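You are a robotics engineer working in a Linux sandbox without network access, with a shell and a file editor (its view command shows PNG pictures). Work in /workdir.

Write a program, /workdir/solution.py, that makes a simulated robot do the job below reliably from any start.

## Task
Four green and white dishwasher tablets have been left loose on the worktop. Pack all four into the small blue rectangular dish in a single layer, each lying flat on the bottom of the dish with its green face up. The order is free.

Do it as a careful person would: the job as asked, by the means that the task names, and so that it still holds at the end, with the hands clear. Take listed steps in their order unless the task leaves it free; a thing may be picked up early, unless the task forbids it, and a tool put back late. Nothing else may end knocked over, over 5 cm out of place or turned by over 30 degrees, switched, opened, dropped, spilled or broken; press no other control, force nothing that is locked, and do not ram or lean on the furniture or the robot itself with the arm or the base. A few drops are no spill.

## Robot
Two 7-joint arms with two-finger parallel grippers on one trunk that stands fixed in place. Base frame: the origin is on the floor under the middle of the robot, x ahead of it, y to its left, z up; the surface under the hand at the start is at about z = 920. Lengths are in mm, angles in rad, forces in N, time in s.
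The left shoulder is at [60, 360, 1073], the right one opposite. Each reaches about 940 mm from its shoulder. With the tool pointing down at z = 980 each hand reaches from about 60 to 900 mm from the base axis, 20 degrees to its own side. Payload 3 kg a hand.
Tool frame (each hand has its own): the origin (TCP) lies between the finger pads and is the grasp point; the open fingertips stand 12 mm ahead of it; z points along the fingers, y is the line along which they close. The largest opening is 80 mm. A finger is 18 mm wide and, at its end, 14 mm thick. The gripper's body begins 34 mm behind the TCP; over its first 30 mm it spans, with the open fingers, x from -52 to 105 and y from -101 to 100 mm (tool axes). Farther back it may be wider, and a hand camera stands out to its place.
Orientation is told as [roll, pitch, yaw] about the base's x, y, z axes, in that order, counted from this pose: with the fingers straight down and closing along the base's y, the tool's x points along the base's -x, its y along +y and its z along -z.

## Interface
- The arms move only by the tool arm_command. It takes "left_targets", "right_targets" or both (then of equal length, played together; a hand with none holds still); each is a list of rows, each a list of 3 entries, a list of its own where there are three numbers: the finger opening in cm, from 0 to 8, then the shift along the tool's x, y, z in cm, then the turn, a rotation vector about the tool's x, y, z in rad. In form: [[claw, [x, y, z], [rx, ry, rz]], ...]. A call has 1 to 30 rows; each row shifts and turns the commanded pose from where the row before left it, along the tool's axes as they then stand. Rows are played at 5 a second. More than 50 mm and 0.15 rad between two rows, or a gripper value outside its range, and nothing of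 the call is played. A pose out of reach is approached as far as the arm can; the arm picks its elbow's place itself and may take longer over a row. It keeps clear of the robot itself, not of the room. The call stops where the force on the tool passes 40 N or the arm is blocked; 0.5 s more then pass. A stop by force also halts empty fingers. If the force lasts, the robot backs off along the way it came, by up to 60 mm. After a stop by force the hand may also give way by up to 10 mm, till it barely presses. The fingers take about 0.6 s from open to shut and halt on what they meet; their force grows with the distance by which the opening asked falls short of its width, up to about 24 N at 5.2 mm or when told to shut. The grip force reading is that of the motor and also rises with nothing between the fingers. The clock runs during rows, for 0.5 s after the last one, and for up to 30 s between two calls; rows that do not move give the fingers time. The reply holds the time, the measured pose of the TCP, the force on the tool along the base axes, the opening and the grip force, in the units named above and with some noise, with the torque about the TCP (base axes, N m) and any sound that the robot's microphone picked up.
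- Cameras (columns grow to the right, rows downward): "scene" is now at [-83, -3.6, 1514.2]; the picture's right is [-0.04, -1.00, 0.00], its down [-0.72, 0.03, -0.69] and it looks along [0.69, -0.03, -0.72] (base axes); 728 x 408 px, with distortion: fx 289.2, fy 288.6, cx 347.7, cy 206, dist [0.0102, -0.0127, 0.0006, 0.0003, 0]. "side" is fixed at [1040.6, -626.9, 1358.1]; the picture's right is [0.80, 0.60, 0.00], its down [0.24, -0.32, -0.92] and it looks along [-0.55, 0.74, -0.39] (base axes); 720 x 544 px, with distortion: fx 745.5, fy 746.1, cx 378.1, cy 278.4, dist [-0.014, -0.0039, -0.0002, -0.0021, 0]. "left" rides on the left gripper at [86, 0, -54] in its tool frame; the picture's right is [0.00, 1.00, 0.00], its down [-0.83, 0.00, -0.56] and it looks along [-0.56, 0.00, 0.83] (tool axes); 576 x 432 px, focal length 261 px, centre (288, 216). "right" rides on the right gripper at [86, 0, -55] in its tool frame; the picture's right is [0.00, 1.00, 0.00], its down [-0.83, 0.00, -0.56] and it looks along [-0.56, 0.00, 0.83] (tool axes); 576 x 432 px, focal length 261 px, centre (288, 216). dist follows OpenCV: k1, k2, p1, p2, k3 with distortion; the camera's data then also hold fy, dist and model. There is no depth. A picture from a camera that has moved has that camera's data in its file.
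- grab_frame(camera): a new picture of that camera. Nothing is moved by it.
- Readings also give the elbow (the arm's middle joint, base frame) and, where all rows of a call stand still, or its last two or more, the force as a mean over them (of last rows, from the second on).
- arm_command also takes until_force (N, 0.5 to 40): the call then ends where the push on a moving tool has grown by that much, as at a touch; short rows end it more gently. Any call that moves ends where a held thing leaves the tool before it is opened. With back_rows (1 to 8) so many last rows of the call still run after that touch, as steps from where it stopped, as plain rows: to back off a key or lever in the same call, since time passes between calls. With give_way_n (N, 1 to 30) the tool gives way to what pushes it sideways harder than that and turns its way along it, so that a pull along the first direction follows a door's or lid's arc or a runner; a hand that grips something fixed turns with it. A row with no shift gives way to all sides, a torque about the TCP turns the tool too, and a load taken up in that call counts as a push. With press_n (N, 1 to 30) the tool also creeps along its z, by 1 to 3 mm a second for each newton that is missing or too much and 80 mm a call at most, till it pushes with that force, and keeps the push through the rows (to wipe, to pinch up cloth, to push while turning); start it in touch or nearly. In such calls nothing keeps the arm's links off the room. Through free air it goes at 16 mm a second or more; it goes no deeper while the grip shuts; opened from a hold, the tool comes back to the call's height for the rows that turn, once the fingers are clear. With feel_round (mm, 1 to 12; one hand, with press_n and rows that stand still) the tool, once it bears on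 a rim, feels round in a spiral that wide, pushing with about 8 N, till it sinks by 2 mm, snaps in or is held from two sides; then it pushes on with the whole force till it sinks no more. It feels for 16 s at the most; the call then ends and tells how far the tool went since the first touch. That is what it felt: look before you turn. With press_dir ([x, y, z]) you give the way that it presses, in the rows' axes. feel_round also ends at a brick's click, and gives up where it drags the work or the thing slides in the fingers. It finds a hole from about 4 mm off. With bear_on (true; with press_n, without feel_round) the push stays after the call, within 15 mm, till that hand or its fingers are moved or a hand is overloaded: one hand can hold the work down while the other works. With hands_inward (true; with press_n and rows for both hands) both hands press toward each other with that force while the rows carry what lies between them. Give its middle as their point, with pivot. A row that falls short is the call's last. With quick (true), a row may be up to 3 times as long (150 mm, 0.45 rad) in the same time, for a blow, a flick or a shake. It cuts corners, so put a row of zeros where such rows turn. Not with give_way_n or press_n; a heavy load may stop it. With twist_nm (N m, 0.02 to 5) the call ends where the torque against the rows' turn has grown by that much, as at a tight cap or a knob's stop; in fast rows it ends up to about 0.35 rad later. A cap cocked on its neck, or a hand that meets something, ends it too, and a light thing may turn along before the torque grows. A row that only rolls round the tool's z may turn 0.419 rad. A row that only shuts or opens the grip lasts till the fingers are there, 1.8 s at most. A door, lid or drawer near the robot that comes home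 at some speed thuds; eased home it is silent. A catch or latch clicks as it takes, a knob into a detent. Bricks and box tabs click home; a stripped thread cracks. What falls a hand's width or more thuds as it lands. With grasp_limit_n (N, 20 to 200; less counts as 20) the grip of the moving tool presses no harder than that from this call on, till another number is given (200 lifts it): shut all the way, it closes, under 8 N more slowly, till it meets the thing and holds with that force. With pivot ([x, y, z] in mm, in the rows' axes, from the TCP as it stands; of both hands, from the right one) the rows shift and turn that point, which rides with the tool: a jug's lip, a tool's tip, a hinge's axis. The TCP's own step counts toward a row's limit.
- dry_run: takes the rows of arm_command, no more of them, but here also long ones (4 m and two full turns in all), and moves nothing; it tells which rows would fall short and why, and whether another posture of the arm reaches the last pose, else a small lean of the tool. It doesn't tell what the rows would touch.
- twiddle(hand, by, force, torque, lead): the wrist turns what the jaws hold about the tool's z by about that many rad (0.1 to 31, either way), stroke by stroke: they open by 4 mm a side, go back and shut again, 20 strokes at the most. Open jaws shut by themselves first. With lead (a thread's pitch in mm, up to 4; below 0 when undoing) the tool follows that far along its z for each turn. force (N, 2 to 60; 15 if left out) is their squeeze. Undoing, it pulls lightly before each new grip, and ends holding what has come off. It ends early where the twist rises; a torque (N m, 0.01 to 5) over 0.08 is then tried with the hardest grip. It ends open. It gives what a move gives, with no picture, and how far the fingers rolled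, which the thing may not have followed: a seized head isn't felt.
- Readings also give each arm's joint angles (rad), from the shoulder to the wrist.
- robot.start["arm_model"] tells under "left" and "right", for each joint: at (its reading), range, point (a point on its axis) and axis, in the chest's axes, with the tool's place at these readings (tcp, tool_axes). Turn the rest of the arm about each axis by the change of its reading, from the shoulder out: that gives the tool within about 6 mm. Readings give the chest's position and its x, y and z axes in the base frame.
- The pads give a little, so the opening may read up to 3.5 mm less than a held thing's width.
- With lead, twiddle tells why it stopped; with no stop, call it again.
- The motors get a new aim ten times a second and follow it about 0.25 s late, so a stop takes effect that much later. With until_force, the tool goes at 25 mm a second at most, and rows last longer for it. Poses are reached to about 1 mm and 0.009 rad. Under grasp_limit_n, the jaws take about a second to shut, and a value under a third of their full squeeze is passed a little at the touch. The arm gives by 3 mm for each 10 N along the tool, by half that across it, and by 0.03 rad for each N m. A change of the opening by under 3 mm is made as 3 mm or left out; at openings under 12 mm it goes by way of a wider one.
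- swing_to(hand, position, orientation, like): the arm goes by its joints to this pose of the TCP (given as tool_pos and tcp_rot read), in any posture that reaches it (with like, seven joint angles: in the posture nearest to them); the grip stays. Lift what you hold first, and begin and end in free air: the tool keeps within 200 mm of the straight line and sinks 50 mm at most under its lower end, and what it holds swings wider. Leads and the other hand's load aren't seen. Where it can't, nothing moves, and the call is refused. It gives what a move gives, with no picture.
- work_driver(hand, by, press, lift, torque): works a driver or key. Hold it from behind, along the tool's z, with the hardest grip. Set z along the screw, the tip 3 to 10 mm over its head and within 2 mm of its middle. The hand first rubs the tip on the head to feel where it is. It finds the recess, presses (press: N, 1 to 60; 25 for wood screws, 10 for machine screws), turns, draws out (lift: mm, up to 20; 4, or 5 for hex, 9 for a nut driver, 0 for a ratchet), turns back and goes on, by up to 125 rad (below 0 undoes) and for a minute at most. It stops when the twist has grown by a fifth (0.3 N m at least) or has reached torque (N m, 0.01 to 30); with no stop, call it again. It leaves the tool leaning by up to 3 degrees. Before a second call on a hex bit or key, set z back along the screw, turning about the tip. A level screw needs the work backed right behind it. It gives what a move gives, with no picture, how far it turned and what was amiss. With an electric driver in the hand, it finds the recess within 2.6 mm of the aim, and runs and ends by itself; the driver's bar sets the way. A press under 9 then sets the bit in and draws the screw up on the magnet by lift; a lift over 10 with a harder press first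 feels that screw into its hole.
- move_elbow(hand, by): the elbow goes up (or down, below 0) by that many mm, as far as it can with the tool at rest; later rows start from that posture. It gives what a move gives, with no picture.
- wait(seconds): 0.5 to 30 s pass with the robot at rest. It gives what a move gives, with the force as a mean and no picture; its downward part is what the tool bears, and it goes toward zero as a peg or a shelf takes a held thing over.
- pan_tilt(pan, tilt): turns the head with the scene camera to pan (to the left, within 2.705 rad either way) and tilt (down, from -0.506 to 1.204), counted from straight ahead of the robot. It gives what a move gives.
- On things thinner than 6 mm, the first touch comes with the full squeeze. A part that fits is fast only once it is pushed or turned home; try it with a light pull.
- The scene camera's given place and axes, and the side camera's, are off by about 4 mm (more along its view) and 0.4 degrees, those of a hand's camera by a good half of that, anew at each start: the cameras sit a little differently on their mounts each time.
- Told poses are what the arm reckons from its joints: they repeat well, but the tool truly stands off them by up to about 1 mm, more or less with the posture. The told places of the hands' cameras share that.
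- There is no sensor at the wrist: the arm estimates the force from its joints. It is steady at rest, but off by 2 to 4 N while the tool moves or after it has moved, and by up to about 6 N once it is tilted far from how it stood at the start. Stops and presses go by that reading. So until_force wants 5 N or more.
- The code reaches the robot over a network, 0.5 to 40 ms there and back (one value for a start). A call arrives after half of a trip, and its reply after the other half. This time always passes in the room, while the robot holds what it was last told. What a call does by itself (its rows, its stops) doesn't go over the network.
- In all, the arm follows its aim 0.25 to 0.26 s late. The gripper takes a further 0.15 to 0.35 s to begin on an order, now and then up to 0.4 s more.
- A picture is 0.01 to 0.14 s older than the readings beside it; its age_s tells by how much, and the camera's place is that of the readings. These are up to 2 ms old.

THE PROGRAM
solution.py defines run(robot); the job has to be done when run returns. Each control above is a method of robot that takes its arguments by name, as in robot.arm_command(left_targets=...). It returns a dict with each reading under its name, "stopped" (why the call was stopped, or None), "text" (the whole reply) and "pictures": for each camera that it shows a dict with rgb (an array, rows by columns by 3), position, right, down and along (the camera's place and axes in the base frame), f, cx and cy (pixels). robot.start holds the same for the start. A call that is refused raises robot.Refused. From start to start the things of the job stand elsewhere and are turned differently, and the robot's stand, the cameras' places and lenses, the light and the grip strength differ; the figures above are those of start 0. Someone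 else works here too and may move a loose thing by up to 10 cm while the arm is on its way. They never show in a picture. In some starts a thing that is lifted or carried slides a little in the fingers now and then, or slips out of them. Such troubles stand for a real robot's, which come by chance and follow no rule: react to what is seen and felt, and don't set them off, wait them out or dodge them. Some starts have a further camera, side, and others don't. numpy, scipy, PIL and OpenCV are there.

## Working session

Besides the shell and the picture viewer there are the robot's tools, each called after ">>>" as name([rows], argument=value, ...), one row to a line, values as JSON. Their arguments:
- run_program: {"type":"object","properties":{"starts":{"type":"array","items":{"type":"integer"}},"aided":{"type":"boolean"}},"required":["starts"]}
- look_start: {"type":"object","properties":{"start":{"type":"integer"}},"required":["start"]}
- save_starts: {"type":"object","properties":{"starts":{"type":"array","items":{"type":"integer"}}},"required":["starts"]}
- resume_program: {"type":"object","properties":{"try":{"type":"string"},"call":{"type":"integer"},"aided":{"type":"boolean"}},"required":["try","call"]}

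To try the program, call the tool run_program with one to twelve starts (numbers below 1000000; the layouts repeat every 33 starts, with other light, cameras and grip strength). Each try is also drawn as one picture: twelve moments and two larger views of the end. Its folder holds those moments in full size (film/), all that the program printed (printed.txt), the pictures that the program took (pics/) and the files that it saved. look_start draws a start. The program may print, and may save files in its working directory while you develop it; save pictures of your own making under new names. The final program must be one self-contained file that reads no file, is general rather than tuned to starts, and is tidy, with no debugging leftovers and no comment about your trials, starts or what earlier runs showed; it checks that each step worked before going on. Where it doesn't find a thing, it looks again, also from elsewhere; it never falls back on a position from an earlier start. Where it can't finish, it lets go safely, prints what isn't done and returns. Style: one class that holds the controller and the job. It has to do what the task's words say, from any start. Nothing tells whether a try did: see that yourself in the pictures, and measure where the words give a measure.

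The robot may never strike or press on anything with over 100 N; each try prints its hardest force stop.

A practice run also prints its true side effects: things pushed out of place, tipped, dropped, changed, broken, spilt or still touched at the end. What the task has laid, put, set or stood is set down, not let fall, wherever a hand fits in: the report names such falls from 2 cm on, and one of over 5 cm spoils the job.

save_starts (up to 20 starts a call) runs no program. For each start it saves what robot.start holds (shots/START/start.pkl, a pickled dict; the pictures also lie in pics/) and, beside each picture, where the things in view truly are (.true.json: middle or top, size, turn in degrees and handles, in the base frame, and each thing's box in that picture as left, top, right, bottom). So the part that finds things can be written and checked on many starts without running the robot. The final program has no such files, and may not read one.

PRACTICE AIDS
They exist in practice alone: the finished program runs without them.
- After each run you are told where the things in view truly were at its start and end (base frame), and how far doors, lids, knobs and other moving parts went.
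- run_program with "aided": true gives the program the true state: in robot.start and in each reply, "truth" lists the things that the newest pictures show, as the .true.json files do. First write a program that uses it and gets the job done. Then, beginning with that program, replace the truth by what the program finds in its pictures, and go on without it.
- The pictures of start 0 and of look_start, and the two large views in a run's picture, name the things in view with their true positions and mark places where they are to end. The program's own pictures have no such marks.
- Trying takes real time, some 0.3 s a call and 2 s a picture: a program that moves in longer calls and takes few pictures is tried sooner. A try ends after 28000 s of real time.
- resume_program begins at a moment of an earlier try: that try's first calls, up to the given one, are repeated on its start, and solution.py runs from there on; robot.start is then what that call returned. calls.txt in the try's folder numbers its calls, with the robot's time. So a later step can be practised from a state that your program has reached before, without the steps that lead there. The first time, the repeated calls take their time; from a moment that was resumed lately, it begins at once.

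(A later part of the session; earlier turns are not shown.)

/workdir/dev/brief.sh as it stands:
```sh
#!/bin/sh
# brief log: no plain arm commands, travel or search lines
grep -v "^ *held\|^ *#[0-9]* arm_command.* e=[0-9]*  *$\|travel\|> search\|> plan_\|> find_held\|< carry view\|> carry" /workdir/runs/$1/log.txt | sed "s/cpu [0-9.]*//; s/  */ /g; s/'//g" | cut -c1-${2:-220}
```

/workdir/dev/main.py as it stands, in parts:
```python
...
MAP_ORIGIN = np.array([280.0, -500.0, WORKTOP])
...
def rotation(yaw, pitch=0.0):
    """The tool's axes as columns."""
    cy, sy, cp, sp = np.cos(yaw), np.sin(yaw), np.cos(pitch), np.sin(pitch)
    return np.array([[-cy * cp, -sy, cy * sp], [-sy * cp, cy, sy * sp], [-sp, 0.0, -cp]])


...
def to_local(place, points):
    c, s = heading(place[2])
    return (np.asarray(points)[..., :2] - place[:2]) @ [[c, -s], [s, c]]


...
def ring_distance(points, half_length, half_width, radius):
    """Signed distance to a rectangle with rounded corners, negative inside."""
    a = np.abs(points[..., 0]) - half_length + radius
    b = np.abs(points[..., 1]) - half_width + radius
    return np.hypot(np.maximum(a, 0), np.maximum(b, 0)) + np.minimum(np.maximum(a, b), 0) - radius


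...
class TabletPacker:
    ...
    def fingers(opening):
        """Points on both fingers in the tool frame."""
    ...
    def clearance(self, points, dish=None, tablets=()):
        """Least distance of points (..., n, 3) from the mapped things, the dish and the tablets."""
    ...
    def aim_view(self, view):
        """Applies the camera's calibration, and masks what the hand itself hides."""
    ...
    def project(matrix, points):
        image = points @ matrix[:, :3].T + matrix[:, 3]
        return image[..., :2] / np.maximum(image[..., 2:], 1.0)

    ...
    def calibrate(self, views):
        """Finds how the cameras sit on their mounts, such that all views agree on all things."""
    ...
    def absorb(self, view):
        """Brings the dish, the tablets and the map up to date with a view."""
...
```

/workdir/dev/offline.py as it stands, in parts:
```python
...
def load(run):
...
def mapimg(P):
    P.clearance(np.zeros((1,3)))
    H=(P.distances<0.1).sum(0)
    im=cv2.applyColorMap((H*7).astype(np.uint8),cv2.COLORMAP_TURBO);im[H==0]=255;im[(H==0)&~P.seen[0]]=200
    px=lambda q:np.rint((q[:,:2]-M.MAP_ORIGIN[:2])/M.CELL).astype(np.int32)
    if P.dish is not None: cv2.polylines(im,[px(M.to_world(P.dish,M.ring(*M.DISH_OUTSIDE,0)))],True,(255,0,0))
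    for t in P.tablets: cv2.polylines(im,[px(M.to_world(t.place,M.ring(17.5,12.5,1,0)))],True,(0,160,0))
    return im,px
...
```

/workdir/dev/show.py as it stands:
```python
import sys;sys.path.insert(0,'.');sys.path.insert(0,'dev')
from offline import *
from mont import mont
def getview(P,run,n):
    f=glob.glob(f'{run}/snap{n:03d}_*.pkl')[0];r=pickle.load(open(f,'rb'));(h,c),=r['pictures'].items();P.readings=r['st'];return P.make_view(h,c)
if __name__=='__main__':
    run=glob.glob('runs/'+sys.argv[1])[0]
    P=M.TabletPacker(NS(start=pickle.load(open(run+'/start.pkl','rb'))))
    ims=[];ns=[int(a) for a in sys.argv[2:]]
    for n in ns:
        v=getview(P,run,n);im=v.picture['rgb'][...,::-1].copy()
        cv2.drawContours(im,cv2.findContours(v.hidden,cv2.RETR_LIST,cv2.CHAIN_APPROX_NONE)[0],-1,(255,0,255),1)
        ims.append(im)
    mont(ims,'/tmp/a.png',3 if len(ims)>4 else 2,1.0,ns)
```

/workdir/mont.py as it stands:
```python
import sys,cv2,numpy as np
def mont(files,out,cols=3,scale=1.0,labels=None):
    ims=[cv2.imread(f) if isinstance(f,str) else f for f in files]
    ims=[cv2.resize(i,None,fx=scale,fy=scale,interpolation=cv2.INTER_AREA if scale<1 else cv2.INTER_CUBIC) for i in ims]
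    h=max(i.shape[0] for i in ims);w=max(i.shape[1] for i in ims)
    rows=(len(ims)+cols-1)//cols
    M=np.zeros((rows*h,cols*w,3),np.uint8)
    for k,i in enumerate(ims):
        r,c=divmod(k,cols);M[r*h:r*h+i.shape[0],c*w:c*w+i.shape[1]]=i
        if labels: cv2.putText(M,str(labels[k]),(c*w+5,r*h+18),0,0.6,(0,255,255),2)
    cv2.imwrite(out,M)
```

```bash
cd /workdir; dev/brief.sh 010_start114 260 | tail -14; dev/brief.sh 010_start116 260 | tail -12; grep -n -B14 -A8 STOP runs/010_start117/log.txt | sed "s/cpu [0-9.]*//; s/  */ /g; s/'//g" | cut -c1-230
```

```text
 > seize t=92.5 
 < seize True 
 < pick True 
 view 18 left dish ([723.79 67.28 1.08], err[-0.2 1.3 0. ]) [([731.96 50.62 2.67], 924.0, err[-1. 0.6 1.1]), ([700.32 71.75 1.11], 924.0, err[-1.7 0.7 1.4])] known 1 2 
 > set_down t=99.8 [[702.89 28.36 938.37 -2.06 0. ]] 
 > inspect t=105.8 [] 
 view 19 left dish ([723.37 67.96 1.09], err[-0.6 2. 0.5]) [([702.12 30.11 2.66], 924.0, err[-0.9 2.1 0.4]), ([700.17 72.75 4.23], 924.0, err[-1.8 1.7 0.4]), ([731.86 51.37 2.66], 924.0, err[-1.1 1.4 0.4])] known 1 2 
 view 20 left dish ([724.03 67.63 1.09], err[0. 1.6 0.3]) [([703.04 29.6 2.66], 924.0, err[0. 1.6 0.4]), ([701.34 72.1 1.1 ], 924.0, err[-0.7 1.1 0.9]), ([732.79 50.94 2.66], 924.0, err[-0.2 0.9 0.4])] known 1 2 
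 < inspect True 
 < plan_packing {cost=0.04, margin=7.28, slots=[[34. 0. 1.22 25. 7.28 0.04]]} 
 < plan_transfer [None, None] 
 > relocate t=109.7 [[{place=[529.83 -79.49 1.98], base=920.00}]] 
 < relocate False 
 > abandon t=109.7 [] 
 < pick True 
 view 21 left dish ([700.08 2.62 4.38], err[-0.9 -1.4 0.1]) [([714.41 -4.02 1.22], 924.0, err[-0.6 -1. -0.2]), ([681.82 7.31 1.24], 924.0, err[-1.2 -0.7 0.2])] known 1 2 
 > set_down t=124.2 [[686.82 -37.17 939.05 -1.9 0. ]] 
 > inspect t=130.2 [] 
 view 22 left dish ([700.86 3.19 4.38], err[-0.1 -0.8 0.2]) [([687.06 -36.88 2.8 ], 924.0, err[-0.9 -0.9 -0.3]), ([682.24 7.65 1.24], 924.0, err[-0.8 -0.3 0.1]), ([714.54 -3.66 1.23], 924.0, err[-0.5 -0.7 0.2])] known 1 2 
 view 23 left dish ([700.52 3.09 1.24], err[-0.5 -0.9 0.2]) [([687.23 -37.47 2.81], 924.0, err[-0.8 -1.5 0.2]), ([682.62 7.15 1.25], 924.0, err[-0.4 -0.8 0.3]), ([714.8 -3.99 1.22], 924.0, err[-0.2 -1. -0. ])] known 1 2 
 < inspect True 
 < plan_packing {cost=0.02, margin=6.00, slots=[[-40. 0. 1.57 35. 6. 0.02]]} 
 < plan_transfer [None, None] 
 > relocate t=134.2 [[{place=[467.15 97.65 0.98], base=920.00}]] 
 < relocate False 
 > abandon t=134.2 [] 
186- < inspect True 
187- > plan_packing t=145.1 
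188- < plan_packing {cost=0.13, margin=4.59, slots=[[40. 0. 1.75 35. 4.59 0.13]]} 
189- > plan_transfer t=145.1 [[40. 0. 1.75 35. 4.59 0.13]] 
190- < plan_transfer [None, None] 
191- > relocate t=145.1 [[{place=[ 531.97 -194.46 0.69], base=920.00}]] 
192- > plan_drag t=145.1 
193- < plan_drag {hand=left, cost=0.01} 
194- > drag t=145.1 [left, [[ 534.97 -194.46 945. 0. 0. ] [ 544.3 -194.46 945. 0. 0. ] [ 553.63 -194.46 945. 0. 0. ] [ 562.97 -194.46 945. 0. 0. ]]] 
195- > travel t=145.1 [left, [ 534.97 -194.46 980. 0. 0. ]] {opening: 0.0}
196- #73 arm_command r n=24 t=151.4 p=[ 400.3 -400.2 1119.4] r=[ 0. -0. 0.01] F=[ 0.7 0. -0.1] w=80.1 e=1351 
197- #74 arm_command l n=19 t=156.0 p=[ 534. -195. 979.5] r=[0. 0. 0.] F=[-0.9 1.3 0.6] w=0.0 e=1252 
198- < travel True 
199- #75 arm_command l n=1 t=156.8 p=[ 534.1 -194.7 979.7] r=[0. 0. 0.] F=[-1. 1.4 0.6] w=0.0 e=1252 
200: #76 arm_command l n=10 t=159.2 p=[ 535.1 -194.8 945.7] r=[0. 0. 0.] F=[0.5 1.8 2.3] w=0.0 e=1240 STOP stopped in row 9 (left hand): the force on the tool changed by as much as was asked; the commanded pose now lies on the row
201- #77 arm_command l n=8 t=161.3 p=[ 562.6 -194.4 945.8] r=[0. 0. 0.] F=[-2.1 1.7 4.4] w=0.0 e=1221 
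202- #78 arm_command l n=3 t=162.4 p=[ 563.1 -194.7 978.6] r=[ 0. -0. -0.01] F=[0. 1.5 0.8] w=0.0 e=1230 
203- < relocate True 
204- > inspect t=162.4 [] 
205- > travel t=162.4 [left, [ 685.22 -42.26 1060.17 -2.9 -0.42]] {opening: 80.0}
206- #79 arm_command l n=24 t=167.7 p=[ 684.7 -43.2 1059.5] r=[ 0. 0.42 -2.9 ] F=[1.1 1.2 0.5] w=80.1 e=1301 
207- < travel True 
208- view 24 left dish ([713.98 21.39 1.57], err[-0. 1.4 0.2]) [([694.3 -4.45 0.03], 924.0, err[0.3 1.6 0.6]), ([713.39 31.31 0.17], 924.0, err[0.4 1.3 1. ]), ([733.81 -2.05 -0. ], 924.0, err[-0.2 2. -0.2])] known 0 3 
209- > travel t=167.7 [left, [ 658.94 64.56 1060.17 -2.9 -0.42]] {opening: 80.0}
210- #81 arm_command l n=4 t=169.6 p=[ 659.1 64.8 1058.8] r=[ 0.01 0.42 -2.9 ] F=[0.5 1.5 1.1] w=80.1 e=1353 
211- < travel True 
212- view 25 left dish ([713.71 20.62 1.57], err[-0.3 0.6 0.1]) [([694.03 -5.43 0.02], 924.0, err[0. 0.6 0. ]), ([713.16 30.41 0.17], 924.0, err[0.2 0.4 0.8]), ([733.69 -2.99 0. ], 924.0, err[-0.3 1. 0. ])] known 0 3 
213- < inspect True 
214- > examine t=169.6 [[ 563.1 -194.8]] 
215- > travel t=169.6 [left, [ 531.02 -269.48 1060.17 -3.01 -0.42]] {opening: 80.0}
216- #83 arm_command l n=10 t=172.7 p=[ 530.3 -269.1 1060.1] r=[ 0. 0.42 -3.01] F=[0. 3.6 0.8] w=80.1 e=1244 
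217- < travel True 
218- view 26 left dish None [([ 543.46 -196. 3.82], 920.0, err[0.5 1. 0.1])] known 1 3 
219- > travel t=172.7 [left, [ 462.62 -207.66 1060.17 -3.01 -0.42]] {opening: 80.0}
220: #85 arm_command l n=8 t=174.8 p=[ 479.1 -215.6 1076.2] r=[-0.01 0.4 -2.99] F=[0.6 1.4 0.2] w=80.1 e=1312 STOP stopped in row 6 (left hand): the force on the tool passed its limit at 40 N (the readings are from after the stop)
221- < travel False 
222- view 27 left dish None [([ 543.68 -195.97 0.68], 920.0, err[0.7 1. 0.1])] known 1 3 
223- > travel t=174.8 [left, [ 513.25 -130.61 1060.17 -3.01 -0.42]] {opening: 80.0}
224- #87 arm_command l n=4 t=176.4 p=[ 514.7 -130.1 1061.1] r=[ 0. 0.42 -3.01] F=[1.1 0.9 0.3] w=80.1 e=1345 
225- < travel True 
226- view 28 left dish None [([ 543.19 -196.3 0.68], 920.0, err[ 0.2 0.7 -0.1])] known 1 3 
227- > travel t=176.4 [left, [ 581.65 -192.43 1060.17 -3.01 -0.42]] {opening: 80.0}
228- #89 arm_command l n=4 t=178.0 p=[ 582.2 -192.7 1060.4] r=[-0. 0.42 -3.01] F=[-0.9 2.5 1. ] w=80.1 e=1277 
```

```bash
cd /workdir; grep -v "^ *held" runs/010_start110/log.txt | sed "s/cpu [0-9.]*//; s/  */ /g; s/'//g" | cut -c1-250 | sed -n 116,185p; grep -h "STOP" runs/010_start{111,113,116,118}/log.txt | sed "s/  */ /g" | cut -c1-230; grep STOP runs/010_start110/log.txt | tail -1 | cut -c1-230
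```

```text
 > plan_transfer t=98.7 [[42. 0. 1.57 35. 5.8 0.03]] 
 < plan_transfer [{hand=right, pose=[ 508.13 -172.21 934.5 2.55 0. ], span=35.00, opening=49.00, cost=0.01}, [688.03 78.42 938.5 2.78 0. ]] 
 > pick t=98.7 [{hand=right, pose=[ 508.13 -172.21 934.5 2.55 0. ], span=35.00, opening=49.00, cost=0.01}] 
 > travel t=98.7 [right, [ 508.13 -172.21 979.5 2.55 0. ]] {opening: np.float64(49.0)}
 #51 arm_command l n=20 t=103.8 p=[ 399.9 399.8 1121.2] r=[ 0.01 -0. 0. ] F=[-0.8 -0.8 -0.2] w=80.0 e=1365 
 #52 arm_command r n=21 t=108.5 p=[ 508.3 -171.6 980.4] r=[ 0.01 -0. 2.55] F=[0.8 0.4 1. ] w=49.0 e=1393 
 < travel True 
 view 17 right dish None [([ 508.46 -172.74 0.98], 920.0, err[ 1.5 -1.7 0.3])] known 2 2 
 > seize t=108.5 
 #54 arm_command r n=2 t=109.7 p=[ 509.2 -173.3 980.4] r=[0. 0.01 2.56] F=[0.3 0.9 1.1] w=49.0 e=1393 
 #55 arm_command r n=10 t=112.2 p=[ 509. -172.6 934.1] r=[0. 0.01 2.56] F=[0.2 1. 1.9] w=49.0 e=1387 
 #56 arm_command r n=1 t=113.4 p=[ 508.2 -172.5 934.5] r=[-0.01 -0.01 2.56] F=[0.2 1. 0.9] w=34.2 e=1387 
 < seize True 
 < pick True 
 > carry t=113.4 [[687.7 78.64 938.85 2.78 0. ]] 
 > travel t=113.4 [right, [687.7 78.64 972.85 2.78 0. ]] 
 #57 arm_command r n=17 t=117.3 p=[688.3 78.2 973.9] r=[0. 0. 2.78] F=[-0.3 -0.2 -0.2] w=33.9 e=1225 
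 < travel True 
 view 18 right dish ([727.15 64.24 2.76], err[-0.8 -0.8 0.3]) [([730.68 81.25 1.2 ], 924.0, err[ 2.7 -1.8 -0.1]), ([719.3 43.66 2.76], 924.0, err[ 2.3 -2.3 0.4])] known 1 2 
 < carry view 
 > set_down t=117.3 [[687.8 80. 938.85 2.76 0. ]] 
 #59 arm_command r n=2 t=118.5 p=[688.1 79.6 973.6] r=[0. 0. 2.76] F=[0.2 0. 0.8] w=33.9 e=1224 
 #60 arm_command r n=8 t=120.4 p=[688. 79.9 949.8] r=[0. 0. 2.76] F=[-0.7 1. 2.2] w=33.9 e=1219 STOP stopped in row 7 (right hand): the force on the tool changed by as much as was asked; the commanded pose now lies on the rows line, as far along as t
 #61 arm_command r n=3 t=121.5 p=[687.6 80. 972.7] r=[0. 0. 2.76] F=[-0.4 1.3 0.8] w=33.9 e=1224 
 > put_aside t=121.5 [0.00] 
 > carry t=121.5 [[534.67 75.23 934.85 2.76 0. ]] 
 > travel t=121.5 [right, [534.67 75.23 972.85 2.76 0. ]] 
 #62 arm_command r n=8 t=123.8 p=[534.3 75.2 972.4] r=[0. 0. 2.76] F=[1. 0.8 1.2] w=33.9 e=1333 
 < travel True 
 view 19 right dish None [([591.44 99.81 1.18], 920.0, err[ 1.4 1.8 -0.3])] known 2 2 
 < carry view 
 > set_down t=123.8 [[534.67 75.23 934.85 2.76 0. ]] 
 #64 arm_command r n=1 t=125.2 p=[534.6 75.1 972.3] r=[0. 0. 2.76] F=[1.1 0.7 1.2] w=33.9 e=1333 
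 #65 arm_command r n=9 t=126.7 p=[534.9 74.8 960.3] r=[0. 0. 2.76] F=[1.2 0.7 2.7] w=33.9 e=1330 STOP stopped in row 5 (right hand): the force on the tool changed by as much as was asked; the commanded pose now lies on the rows line, as far along as 
 #66 arm_command r n=2 t=127.6 p=[534.9 74.9 972.5] r=[0. 0. 2.77] F=[2.2 1.1 0.1] w=33.9 e=1333 
 > carry t=127.6 [[519.67 45.23 934.85 2.76 0. ]] 
 > travel t=127.6 [right, [519.67 45.23 972.85 2.76 0. ]] 
 #67 arm_command r n=3 t=128.7 p=[519.4 45.8 972.2] r=[0. 0. 2.77] F=[1. 1.2 0.7] w=33.9 e=1350 
 < travel True 
 view 20 right dish None [([567.99 82.89 1.38], 920.0, err[-0. 2.9 -0.2]), ([564.22 41.85 2.97], 920.0, err[0.2 0.9 0.1])] known 3 2 
 < carry view 
 > carry t=128.7 [[519.67 -74.77 934.85 2.76 0. ]] 
 > travel t=128.7 [right, [519.67 -74.77 972.85 2.76 0. ]] 
 #69 arm_command r n=6 t=131.3 p=[519.2 -74.6 973.2] r=[0. 0. 2.76] F=[1.2 4.4 3.5] w=33.9 e=1379 
 < travel True 
 view 21 right dish None [([517.29 -1.58 2.08], 920.0, err[-1.7 4.4 -0. ])] known 3 2 
 < carry view 
 > set_down t=131.3 [[519.67 -74.77 934.85 2.76 0. ]] 
 #71 arm_command r n=1 t=132.7 p=[519.3 -74.6 973.2] r=[0. 0. 2.76] F=[0.9 4.3 3.4] w=33.9 e=1379 
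 #72 arm_command r n=9 t=133.7 p=[520. -75.2 972. ] r=[0. 0. 2.76] F=[1. 3.1 1.8] w=33.9 e=1379 STOP stopped in row 3 (right hand): the force on the tool changed by as much as was asked; the commanded pose now lies on the rows line, as far along as t
 #73 arm_command r n=2 t=134.7 p=[520.3 -73.7 973.5] r=[0. 0. 2.76] F=[0.6 2.7 1.6] w=33.9 e=1379 
 > carry t=134.7 [[ 519.67 -134.77 934.85 2.76 0. ]] 
 > travel t=134.7 [right, [ 519.67 -134.77 972.85 2.76 0. ]] 
 #74 arm_command r n=4 t=136.1 p=[ 519.7 -134.3 972.9] r=[0. 0. 2.76] F=[-0.1 1.6 1.1] w=33.9 e=1387 
 < travel True 
 view 22 right dish None [([517.05 0.88 2.17], 920.0, err[-3. 6.9 5.1])] known 3 2 
 < carry view 
 > set_down t=136.1 [[ 519.67 -134.77 934.85 2.76 0. ]] 
 #76 arm_command r n=1 t=137.6 p=[ 519.7 -134.1 972.9] r=[0. 0. 2.76] F=[-0.1 1.6 0.9] w=33.9 e=1387 
 #77 arm_command r n=9 t=139.6 p=[ 519.9 -134.6 944.9] r=[0. 0. 2.77] F=[ 0. -0.1 2.1] w=33.9 e=1382 STOP stopped in row 8 (right hand): the force on the tool changed by as much as was asked; the commanded pose now lies on the rows line, as far along
 #78 arm_command r n=3 t=140.7 p=[ 519.3 -135. 972.8] r=[0. 0. 2.76] F=[ 0. 1.3 -0.2] w=33.9 e=1387 
 > abandon t=140.7 [] 
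 #79 arm_command r n=1 t=141.4 p=[ 519.2 -134.9 972.7] r=[0. 0. 2.76] F=[ 0.1 1.3 -0.2] w=33.9 e=1387 
 #80 arm_command r n=9 t=143.6 p=[ 520.1 -135. 944.2] r=[-0.01 -0. 2.76] F=[0.1 0. 0.8] w=33.9 e=1382 STOP stopped in row 8 (right hand): the force on the tool changed by as much as was asked; the commanded pose now lies on the rows line, as far alon
 #81 arm_command r n=1 t=144.8 p=[ 520.1 -134.9 944.1] r=[ 0. -0. 2.76] F=[ 0. -0.1 0.5] w=38.7 e=1382 
 #82 arm_command r n=4 t=146.1 p=[ 519.7 -134.8 989.6] r=[ 0. -0. 2.76] F=[0.2 3. 1. ] w=38.7 e=1389 
 > inspect t=146.1 [] 
 > travel t=146.1 [right, [ 671.76 23.46 1060.17 2.85 -0.42]] {opening: 80.0}
 #83 arm_command r n=7 t=148.0 p=[ 671.3 23.8 1060. ] r=[0. 0.42 2.85] F=[-0.7 1.8 1.1] w=80.0 e=1327 
 < travel True 
 #43 arm_command r n=8 t=85.2 p=[701.2 -46.3 941.7] r=[ 0. -0. -0.26] F=[1.4 0.8 2.9] w=34.3 e=1244 STOP stopped in row 8 (right hand): the force on the tool changed by as much as was asked; the commanded pose now lies on the row'
 #34 arm_command r n=9 t=72.5 p=[550.4 14.7 956.8] r=[ 0. -0. 1.93] F=[ 2.6 0.9 -0.3] w=14.3 e=1308 STOP stopped in row 4 (right hand): the held thing left the tool; the commanded pose is now the measured one 
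 #64 arm_command r n=8 t=125.7 p=[734.6 -55.5 943. ] r=[ 0. -0.21 -0.01] F=[ 1. -0.4 1.3] w=24.2 e=1267 STOP stopped in row 8 (right hand): the force on the tool changed by as much as was asked; the commanded pose now lies on the 
 #28 arm_command r n=8 t=59.5 p=[683.1 7.4 942.1] r=[-0. 0. 2.81] F=[-0.2 1. 0.1] w=34.5 e=1260 STOP stopped in row 8 (right hand): the force on the tool changed by as much as was asked; the commanded pose now lies on the row's li
 #61 arm_command r n=14 t=107.6 p=[602.3 20.6 972. ] r=[0. 0.42 2.16] F=[-3. 0.1 -2.9] w=24.6 e=1315 STOP stopped in row 4 (right hand): the held thing left the tool; the commanded pose is now the measured one 
   #113 arm_command r n=8 t=211.8 p=[567.7   0.3 940.6] r=[0.   0.   0.54] F=[0.2 0.4 2. ] w=34.2 e=1333 STOP stopped in row 8 (right hand): the force on the tool changed by as much as was asked; the commanded pose now lies on the
```

```bash
cd /workdir; grep -n "held \[\|#5[5-9] \|#6[0-9] \|#7[0-9] " runs/010_start110/log.txt | sed "s/  */ /g" | cut -c1-100 | sed -n '/#55/,$p' | head -40; python3 dev/show.py 010_start110 17 18 19 20 21 22
```

```text
136: #55 arm_command r n=10 t=112.2 p=[ 509. -172.6 934.1] r=[0. 0.01 2.56] F=[0.2 1. 1.9] w=49.0 e=
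137: held [ 2.7 -0. -7.5] 0
138: #56 arm_command r n=1 t=113.4 p=[ 508.2 -172.5 934.5] r=[-0.01 -0.01 2.56] F=[0.2 1. 0.9] w=34.
143: held [ 2.4 0.1 -16.9] 8
144: #57 arm_command r n=17 t=117.3 p=[688.3 78.2 973.9] r=[0. 0. 2.78] F=[-0.3 -0.2 -0.2] w=33.9 e=
149: held [ 2.1 0.4 -17.6] 8
150: #59 arm_command r n=2 t=118.5 p=[688.1 79.6 973.6] r=[0. 0. 2.76] F=[0.2 0. 0.8] w=33.9 e=1224 
151: held [ 2.3 -0.3 -17.8] 8
152: #60 arm_command r n=8 t=120.4 p=[688. 79.9 949.8] r=[0. 0. 2.76] F=[-0.7 1. 2.2] w=33.9 e=1219 
153: held [ 1.9 -0.3 -17.7] 8
154: #61 arm_command r n=3 t=121.5 p=[687.6 80. 972.7] r=[0. 0. 2.76] F=[-0.4 1.3 0.8] w=33.9 e=1224
158: held [ 2.4 0.1 -17.4] 7
159: #62 arm_command r n=8 t=123.8 p=[534.3 75.2 972.4] r=[0. 0. 2.76] F=[1. 0.8 1.2] w=33.9 e=1333 
164: held [ 1.8 -0.2 -17.3] 8
165: #64 arm_command r n=1 t=125.2 p=[534.6 75.1 972.3] r=[0. 0. 2.76] F=[1.1 0.7 1.2] w=33.9 e=1333
166: held [ 2.2 -0.4 -17.3] 8
167: #65 arm_command r n=9 t=126.7 p=[534.9 74.8 960.3] r=[0. 0. 2.76] F=[1.2 0.7 2.7] w=33.9 e=1330
168: held [ 2.2 -0.3 -17.5] 7
169: #66 arm_command r n=2 t=127.6 p=[534.9 74.9 972.5] r=[0. 0. 2.77] F=[2.2 1.1 0.1] w=33.9 e=1333
172: held [ 2.7 -0.2 -17.2] 8
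173: #67 arm_command r n=3 t=128.7 p=[519.4 45.8 972.2] r=[0. 0. 2.77] F=[1. 1.2 0.7] w=33.9 e=1350 
179: held [ 2.3 0.3 -17.2] 7
180: #69 arm_command r n=6 t=131.3 p=[519.2 -74.6 973.2] r=[0. 0. 2.76] F=[1.2 4.4 3.5] w=33.9 e=137
185: held [ 2.4 0.3 -17.2] 7
186: #71 arm_command r n=1 t=132.7 p=[519.3 -74.6 973.2] r=[0. 0. 2.76] F=[0.9 4.3 3.4] w=33.9 e=137
187: held [ 2.3 -0.4 -17. ] 4
188: #72 arm_command r n=9 t=133.7 p=[520. -75.2 972. ] r=[0. 0. 2.76] F=[1. 3.1 1.8] w=33.9 e=1379 
189: held [ 2.4 0.2 -17.5] 4
190: #73 arm_command r n=2 t=134.7 p=[520.3 -73.7 973.5] r=[0. 0. 2.76] F=[0.6 2.7 1.6] w=33.9 e=137
193: held [ 2.6 0.7 -16.9] 4
194: #74 arm_command r n=4 t=136.1 p=[ 519.7 -134.3 972.9] r=[0. 0. 2.76] F=[-0.1 1.6 1.1] w=33.9 e=
199: held [ 2.9 -0. -16.9] 4
200: #76 arm_command r n=1 t=137.6 p=[ 519.7 -134.1 972.9] r=[0. 0. 2.76] F=[-0.1 1.6 0.9] w=33.9 e=
201: held [ 2.9 0.5 -16.9] 4
202: #77 arm_command r n=9 t=139.6 p=[ 519.9 -134.6 944.9] r=[0. 0. 2.77] F=[ 0. -0.1 2.1] w=33.9 e=
203: held [ 2.5 -0.1 -16.8] 4
204: #78 arm_command r n=3 t=140.7 p=[ 519.3 -135. 972.8] r=[0. 0. 2.76] F=[ 0. 1.3 -0.2] w=33.9 e=1
206: held [ 2.4 -0. -16.7] 4
207: #79 arm_command r n=1 t=141.4 p=[ 519.2 -134.9 972.7] r=[0. 0. 2.76] F=[ 0.1 1.3 -0.2] w=33.9 e
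208: held [ 2.3 -0.1 -16.2] 3
```

```bash
cd /workdir; grep "view\|held \[\|STOP\|set_down" runs/010_start118/log.txt | sed "s/  */ /g; s/'//g; s/) \[(.*//" | cut -c1-110 | awk '/held/{if($0!=p && n++%3==0)print; next}{print}' | sed -n 9,75p; cat dev/offline.py
```

```text
 view 7 left dish ([764.79 -29.29 1.57], err[-0.2 0.7 0. ]
 view 8 left dish ([765.05 -29.18 1.57], err[0. 0.8 0. ]
 view 9 left dish None [([540.83 61.03 0.28], 920.0, err[-0.2 1. 0.2]), ([622.91 -22.75 0.49], 920.0, err[-0.1
 held [-0.5 1. -9.4] 0
 view 10 left dish ([765.43 -29.42 1.56], err[ 0.4 0.6 -0.6]) [] known 3 0 
 < carry view cpu 0.2
 > set_down t=50.0 [[748.79 -25.44 940.72 -2.98 -0.21]] 
 held [-0.4 1. -9.7] 0
 view 11 left dish ([764.98 -28.84 1.57], err[-0. 1.2 0. ]
 view 12 left dish ([764.69 -29.27 1.57], err[-0.3 0.7 0. ]
 view 13 right dish None [([ 519.82 -138.9 0.22], 920.0, err[-1.2 0.1 -0.2])] known 3 1 
 held [ -3.3 0.4 -10.3] 0
 view 14 right dish ([763.76 -30.34 1.58], err[-1.2 -0.3 0.2]
 < carry view cpu 0.3
 > set_down t=80.2 [[756.75 -62.51 941.57 2.1 -0.42]] 
 held [ -3.6 0.5 -10.4] 0
 view 15 right dish ([759.23 -33.02 1.56], err[-0.8 -0. -0.4]
 view 16 right dish ([759.35 -32.96 1.56], err[-0.7 0. -0.4]
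 view 17 right dish None [([586.19 23.86 0.48], 920.0, err[-0.8 -0.1 0.7]), ([745.61 -27.88 0.16], 924.0, err[
 view 18 right dish ([759.32 -33.43 1.56], err[-0.7 -0.4 -0.4]
 view 19 right dish ([759.41 -32.94 4.71], err[-0.6 0.1 -0.4]
 view 20 right dish None [([586.13 23.96 0.48], 920.0, err[-0.9 -0. 0.4])] known 2 2 
 held [ -2.5 0.1 -10.2] 0
 #61 arm_command r n=14 t=107.6 p=[602.3 20.6 972. ] r=[0. 0.42 2.16] F=[-3. 0.1 -2.9] w=24.6 e=1315 STOP stop
 view 21 right dish ([759.24 -33. 1.56], err[-0.8 -0. -0.4]
 view 22 right dish ([759.11 -32.9 1.57], err[-0.9 0.1 -0.3]
 view 23 left dish None [([577.07 37.06 2.84], 920.0, err[-0.9 1.1 -0.1])] known 2 2 
 held [ -2.7 1. -10.7] 0
 view 24 left dish ([759.97 -32.04 1.56], err[-0. 1. -0.4]) [] known 1 2 
 < carry view cpu 0.3
 > set_down t=129.5 [[779.84 -25.84 941.48 -2.97 -0.42]] 
 view 25 left dish ([760.49 -32.1 1.56], err[ 0.5 0.9 -0.4]
 view 26 left dish ([760.06 -32.05 1.56], err[ 0.1 1. -0.4]
 view 27 right dish None [([ 649.01 -107.69 2.73], 920.0, err[-1. -0.7 0.3])] known 1 3 
 held [ 2.3 -0.8 -9.3] 0
 view 28 right dish ([759. -31.97 1.56], err[-1. 1. -0.4]
 < carry view cpu 0.5
 > set_down t=156.3 [[759.3 6.7 940.55 1.74 0.21]] 
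 held [ 2.5 0.3 -9.2] 0
 view 29 right dish ([759.04 -33.08 1.56], err[-1. -0.1 -0.4]
 view 30 right dish ([759.68 -33.29 1.56], err[-0.3 -0.3 -0.4]
import sys;sys.path.insert(0,'.');sys.path.insert(0,'dev')
import pickle,glob,time,numpy as np,cv2
import main as M
from types import SimpleNamespace as NS
np.set_printoptions(precision=1,suppress=True,linewidth=200)
def load(run):
    st=pickle.load(open(run+'/start.pkl','rb'))
    P=M.TabletPacker(NS(start=st))
    views=[P.make_view(h,st['pictures'][h]) for h in M.SIDE];truth={}
    for f in sorted(glob.glob(run+'/snap*.pkl')):
        r=pickle.load(open(f,'rb'));(h,c),=r['pictures'].items();P.readings=r['st'];views.append(P.make_view(h,c))
        for t in r.get('truth',[]):
            if 'tablet' in t['name'] and 'centre' in t: truth[tuple(t['centre'])]=t
    return P,views,list(truth.values())
def err(place,truth):
    t=min(truth,key=lambda t:np.hypot(*(place[:2]-t['centre'][:2])))
    return np.r_[place[:2]-t['centre'][:2],np.degrees(M.half_turn(place[2]-np.radians(t['yaw'])))]
def mapimg(P):
    P.clearance(np.zeros((1,3)))
    H=(P.distances<0.1).sum(0)
    im=cv2.applyColorMap((H*7).astype(np.uint8),cv2.COLORMAP_TURBO);im[H==0]=255;im[(H==0)&~P.seen[0]]=200
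    px=lambda q:np.rint((q[:,:2]-M.MAP_ORIGIN[:2])/M.CELL).astype(np.int32)
    if P.dish is not None: cv2.polylines(im,[px(M.to_world(P.dish,M.ring(*M.DISH_OUTSIDE,0)))],True,(255,0,0))
    for t in P.tablets: cv2.polylines(im,[px(M.to_world(t.place,M.ring(17.5,12.5,1,0)))],True,(0,160,0))
    return im,px
if __name__=='__main__':
    from mont import mont
    from feas import layout
    ims=[]
    for run in sys.argv[1:]:
        P,views,truth=load(run);t=time.time()
        P.calibrate(views);print(run,'edge',P.front_edge,'mount',P.mount,round(time.time()-t,1));t=time.time()
        for v in views:
            P.absorb(v)
            print('  ',v.hand,'dish',err(v.dish.place,truth) if v.dish else None,[err(x.place,truth) for x in v.tablets])
        print('absorb',time.time()-t);t=time.time()
        im,px=mapimg(P);print('dist',time.time()-t);t=time.time()
        tin=layout(int(run.split('start')[1])%33)[0]
        cv2.polylines(im,[px(M.ring(45.5,45.5,45.5,0,8)+[*tin,0]),px(M.ring(135,230,1,0)+[tin[0]+180,tin[1]-360,0])],True,(255,0,255))
        ims.append(np.rot90(im[::-1],1).copy())
        p=P.plan_packing(P.dish,P.tablets);print('plan',p.margin,p.cost,time.time()-t);t=time.time()
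        if p.margin<3.5:
            s=P.plan_dish_shift();print('shift',s and (s.goal-P.dish,s.margin,s.cost,s.pinch.hand,s.pinch.poses[0],len(s.blocking)),time.time()-t)
    mont(ims,'/tmp/a.png',2,1.7)
```

```bash
cd /workdir; cat > /tmp/t.py <<'EOF'
import sys;sys.path.insert(0,'dev')
from offline import *
from mont import mont
pose=np.array([756.75,-62.51,941.57,2.1,-0.42]);dish=np.array([765,-30,np.pi/2])
P,views,truth=load('runs/010_start114')
for nm,sh in (('f29',P.fingers(29)),('f25',P.fingers(25)),('body',M.BODY)):
    pts=pose[:3]+sh@M.rotation(*pose[3:]).T
    d=-M.ring_distance(M.to_local(dish,pts),*M.DISH_INSIDE);low=pts[:,2]<950
    print(nm,P.clearance(pts,dish), d[low].min() if low.any() else None)
ims=[]
for run in ('010_start114','010_start116','010_start117'):
    P,views,truth=load('runs/'+run)
    P.calibrate(views[:8])
    for v in views: P.aim_view(v)
    for v in views[:24]: P.absorb(v)
    im,px=mapimg(P);ims.append(np.rot90(im[::-1],1).copy()[100:380,60:440])
mont(ims,'/tmp/a.png',3,1.2)
EOF
python3 /tmp/t.py; grep -A7 "set_down t=80.2" runs/010_start118/log.txt | cut -c1-150
```

```text
f29 0.06454165 -2.456978946957747
f25 0.71330774 -0.7305602136599418
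body 13.465351 None
 > set_down t=80.2 [[756.75 -62.51 941.57   2.1   -0.42]] 
   held [ -3.9  -0.3 -10.1] 0
   #42 arm_command r n=2 t=81.4 p=[756.8 -62.8 975.1] r=[0.   0.42 2.09] F=[-1.2  0.6 -1.8] w=24.4 e=1242  
   held [ -3.6   0.5 -10.4] 0
   #43 arm_command r n=8 t=83.6 p=[756.6 -62.6 941.4] r=[0.   0.42 2.1 ] F=[-1.1 -0.1  0.9] w=24.4 e=1232  
   held [ -3.8  -1.8 -10.4] 0
   #44 arm_command r n=1 t=84.8 p=[756.5 -62.6 941.4] r=[0.   0.42 2.1 ] F=[-1.4  0.1  1. ] w=28.4 e=1232  
   held [ -3.9  -1.7 -55.1] 0
```

View /tmp/a.png

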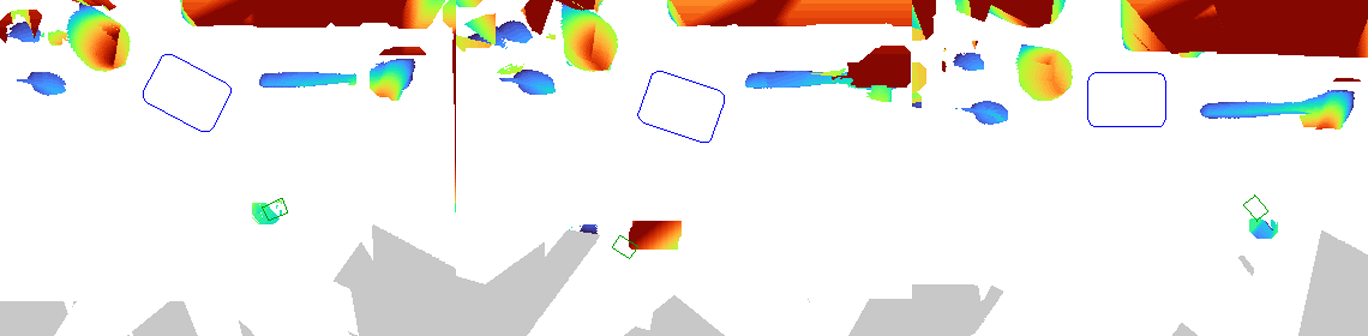

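```bash
cd /workdir; cat > /tmp/t.py <<'EOF'
import sys;sys.path.insert(0,'dev')
from offline import *
from mont import mont
P,views,truth=load('runs/010_start116')
print(P.front_edge)
P.calibrate(views[:8]);ims=[]
for v in views: P.aim_view(v)
j,i=int((40-M.MAP_ORIGIN[1])/2),int((490-M.MAP_ORIGIN[0])/2)
c=0
for k,v in enumerate(views[:24]):
    P.absorb(v)
    if P.cover[j,i]!=c:
        c=P.cover[j,i];print(k,c,v.hand,v.picture['position'])
        im=v.picture['rgb'][...,::-1].copy();p=P.project(v.matrix,np.array([490,40,920.])).astype(int);cv2.circle(im,tuple(p.tolist()),6,(0,0,255),2);ims.append(im)
mont(ims[:3],'/tmp/a.png',3,0.8)
EOF
python3 /tmp/t.py
```

```text
420.0
3 -2 right [ 700.3  -88.9 1149.7]
4 -1 right [ 758.4  -50.3 1179.5]
6 -3 left [ 700.5   91.6 1151.1]
7 -2 left [ 759.1   51.8 1180.5]
8 -1 left [ 706.6  -54.3 1145.3]
9 0 left [ 723.    54.9 1144. ]
11 1 right [ 763.3  -20.4 1025.9]
12 2 right [ 702.   -56.1 1144.3]
13 3 right [ 726.4   52.2 1144. ]
16 4 right [ 690.3  -55.3 1144.3]
17 5 right [ 736.5   45.1 1143.6]
18 6 left [ 673.5    8.8 1034.5]
19 7 left [ 697.4  -55.6 1146.2]
20 8 left [ 729.6   49.9 1145.3]
21 6 left [ 643.5  198.3 1034.7]
```

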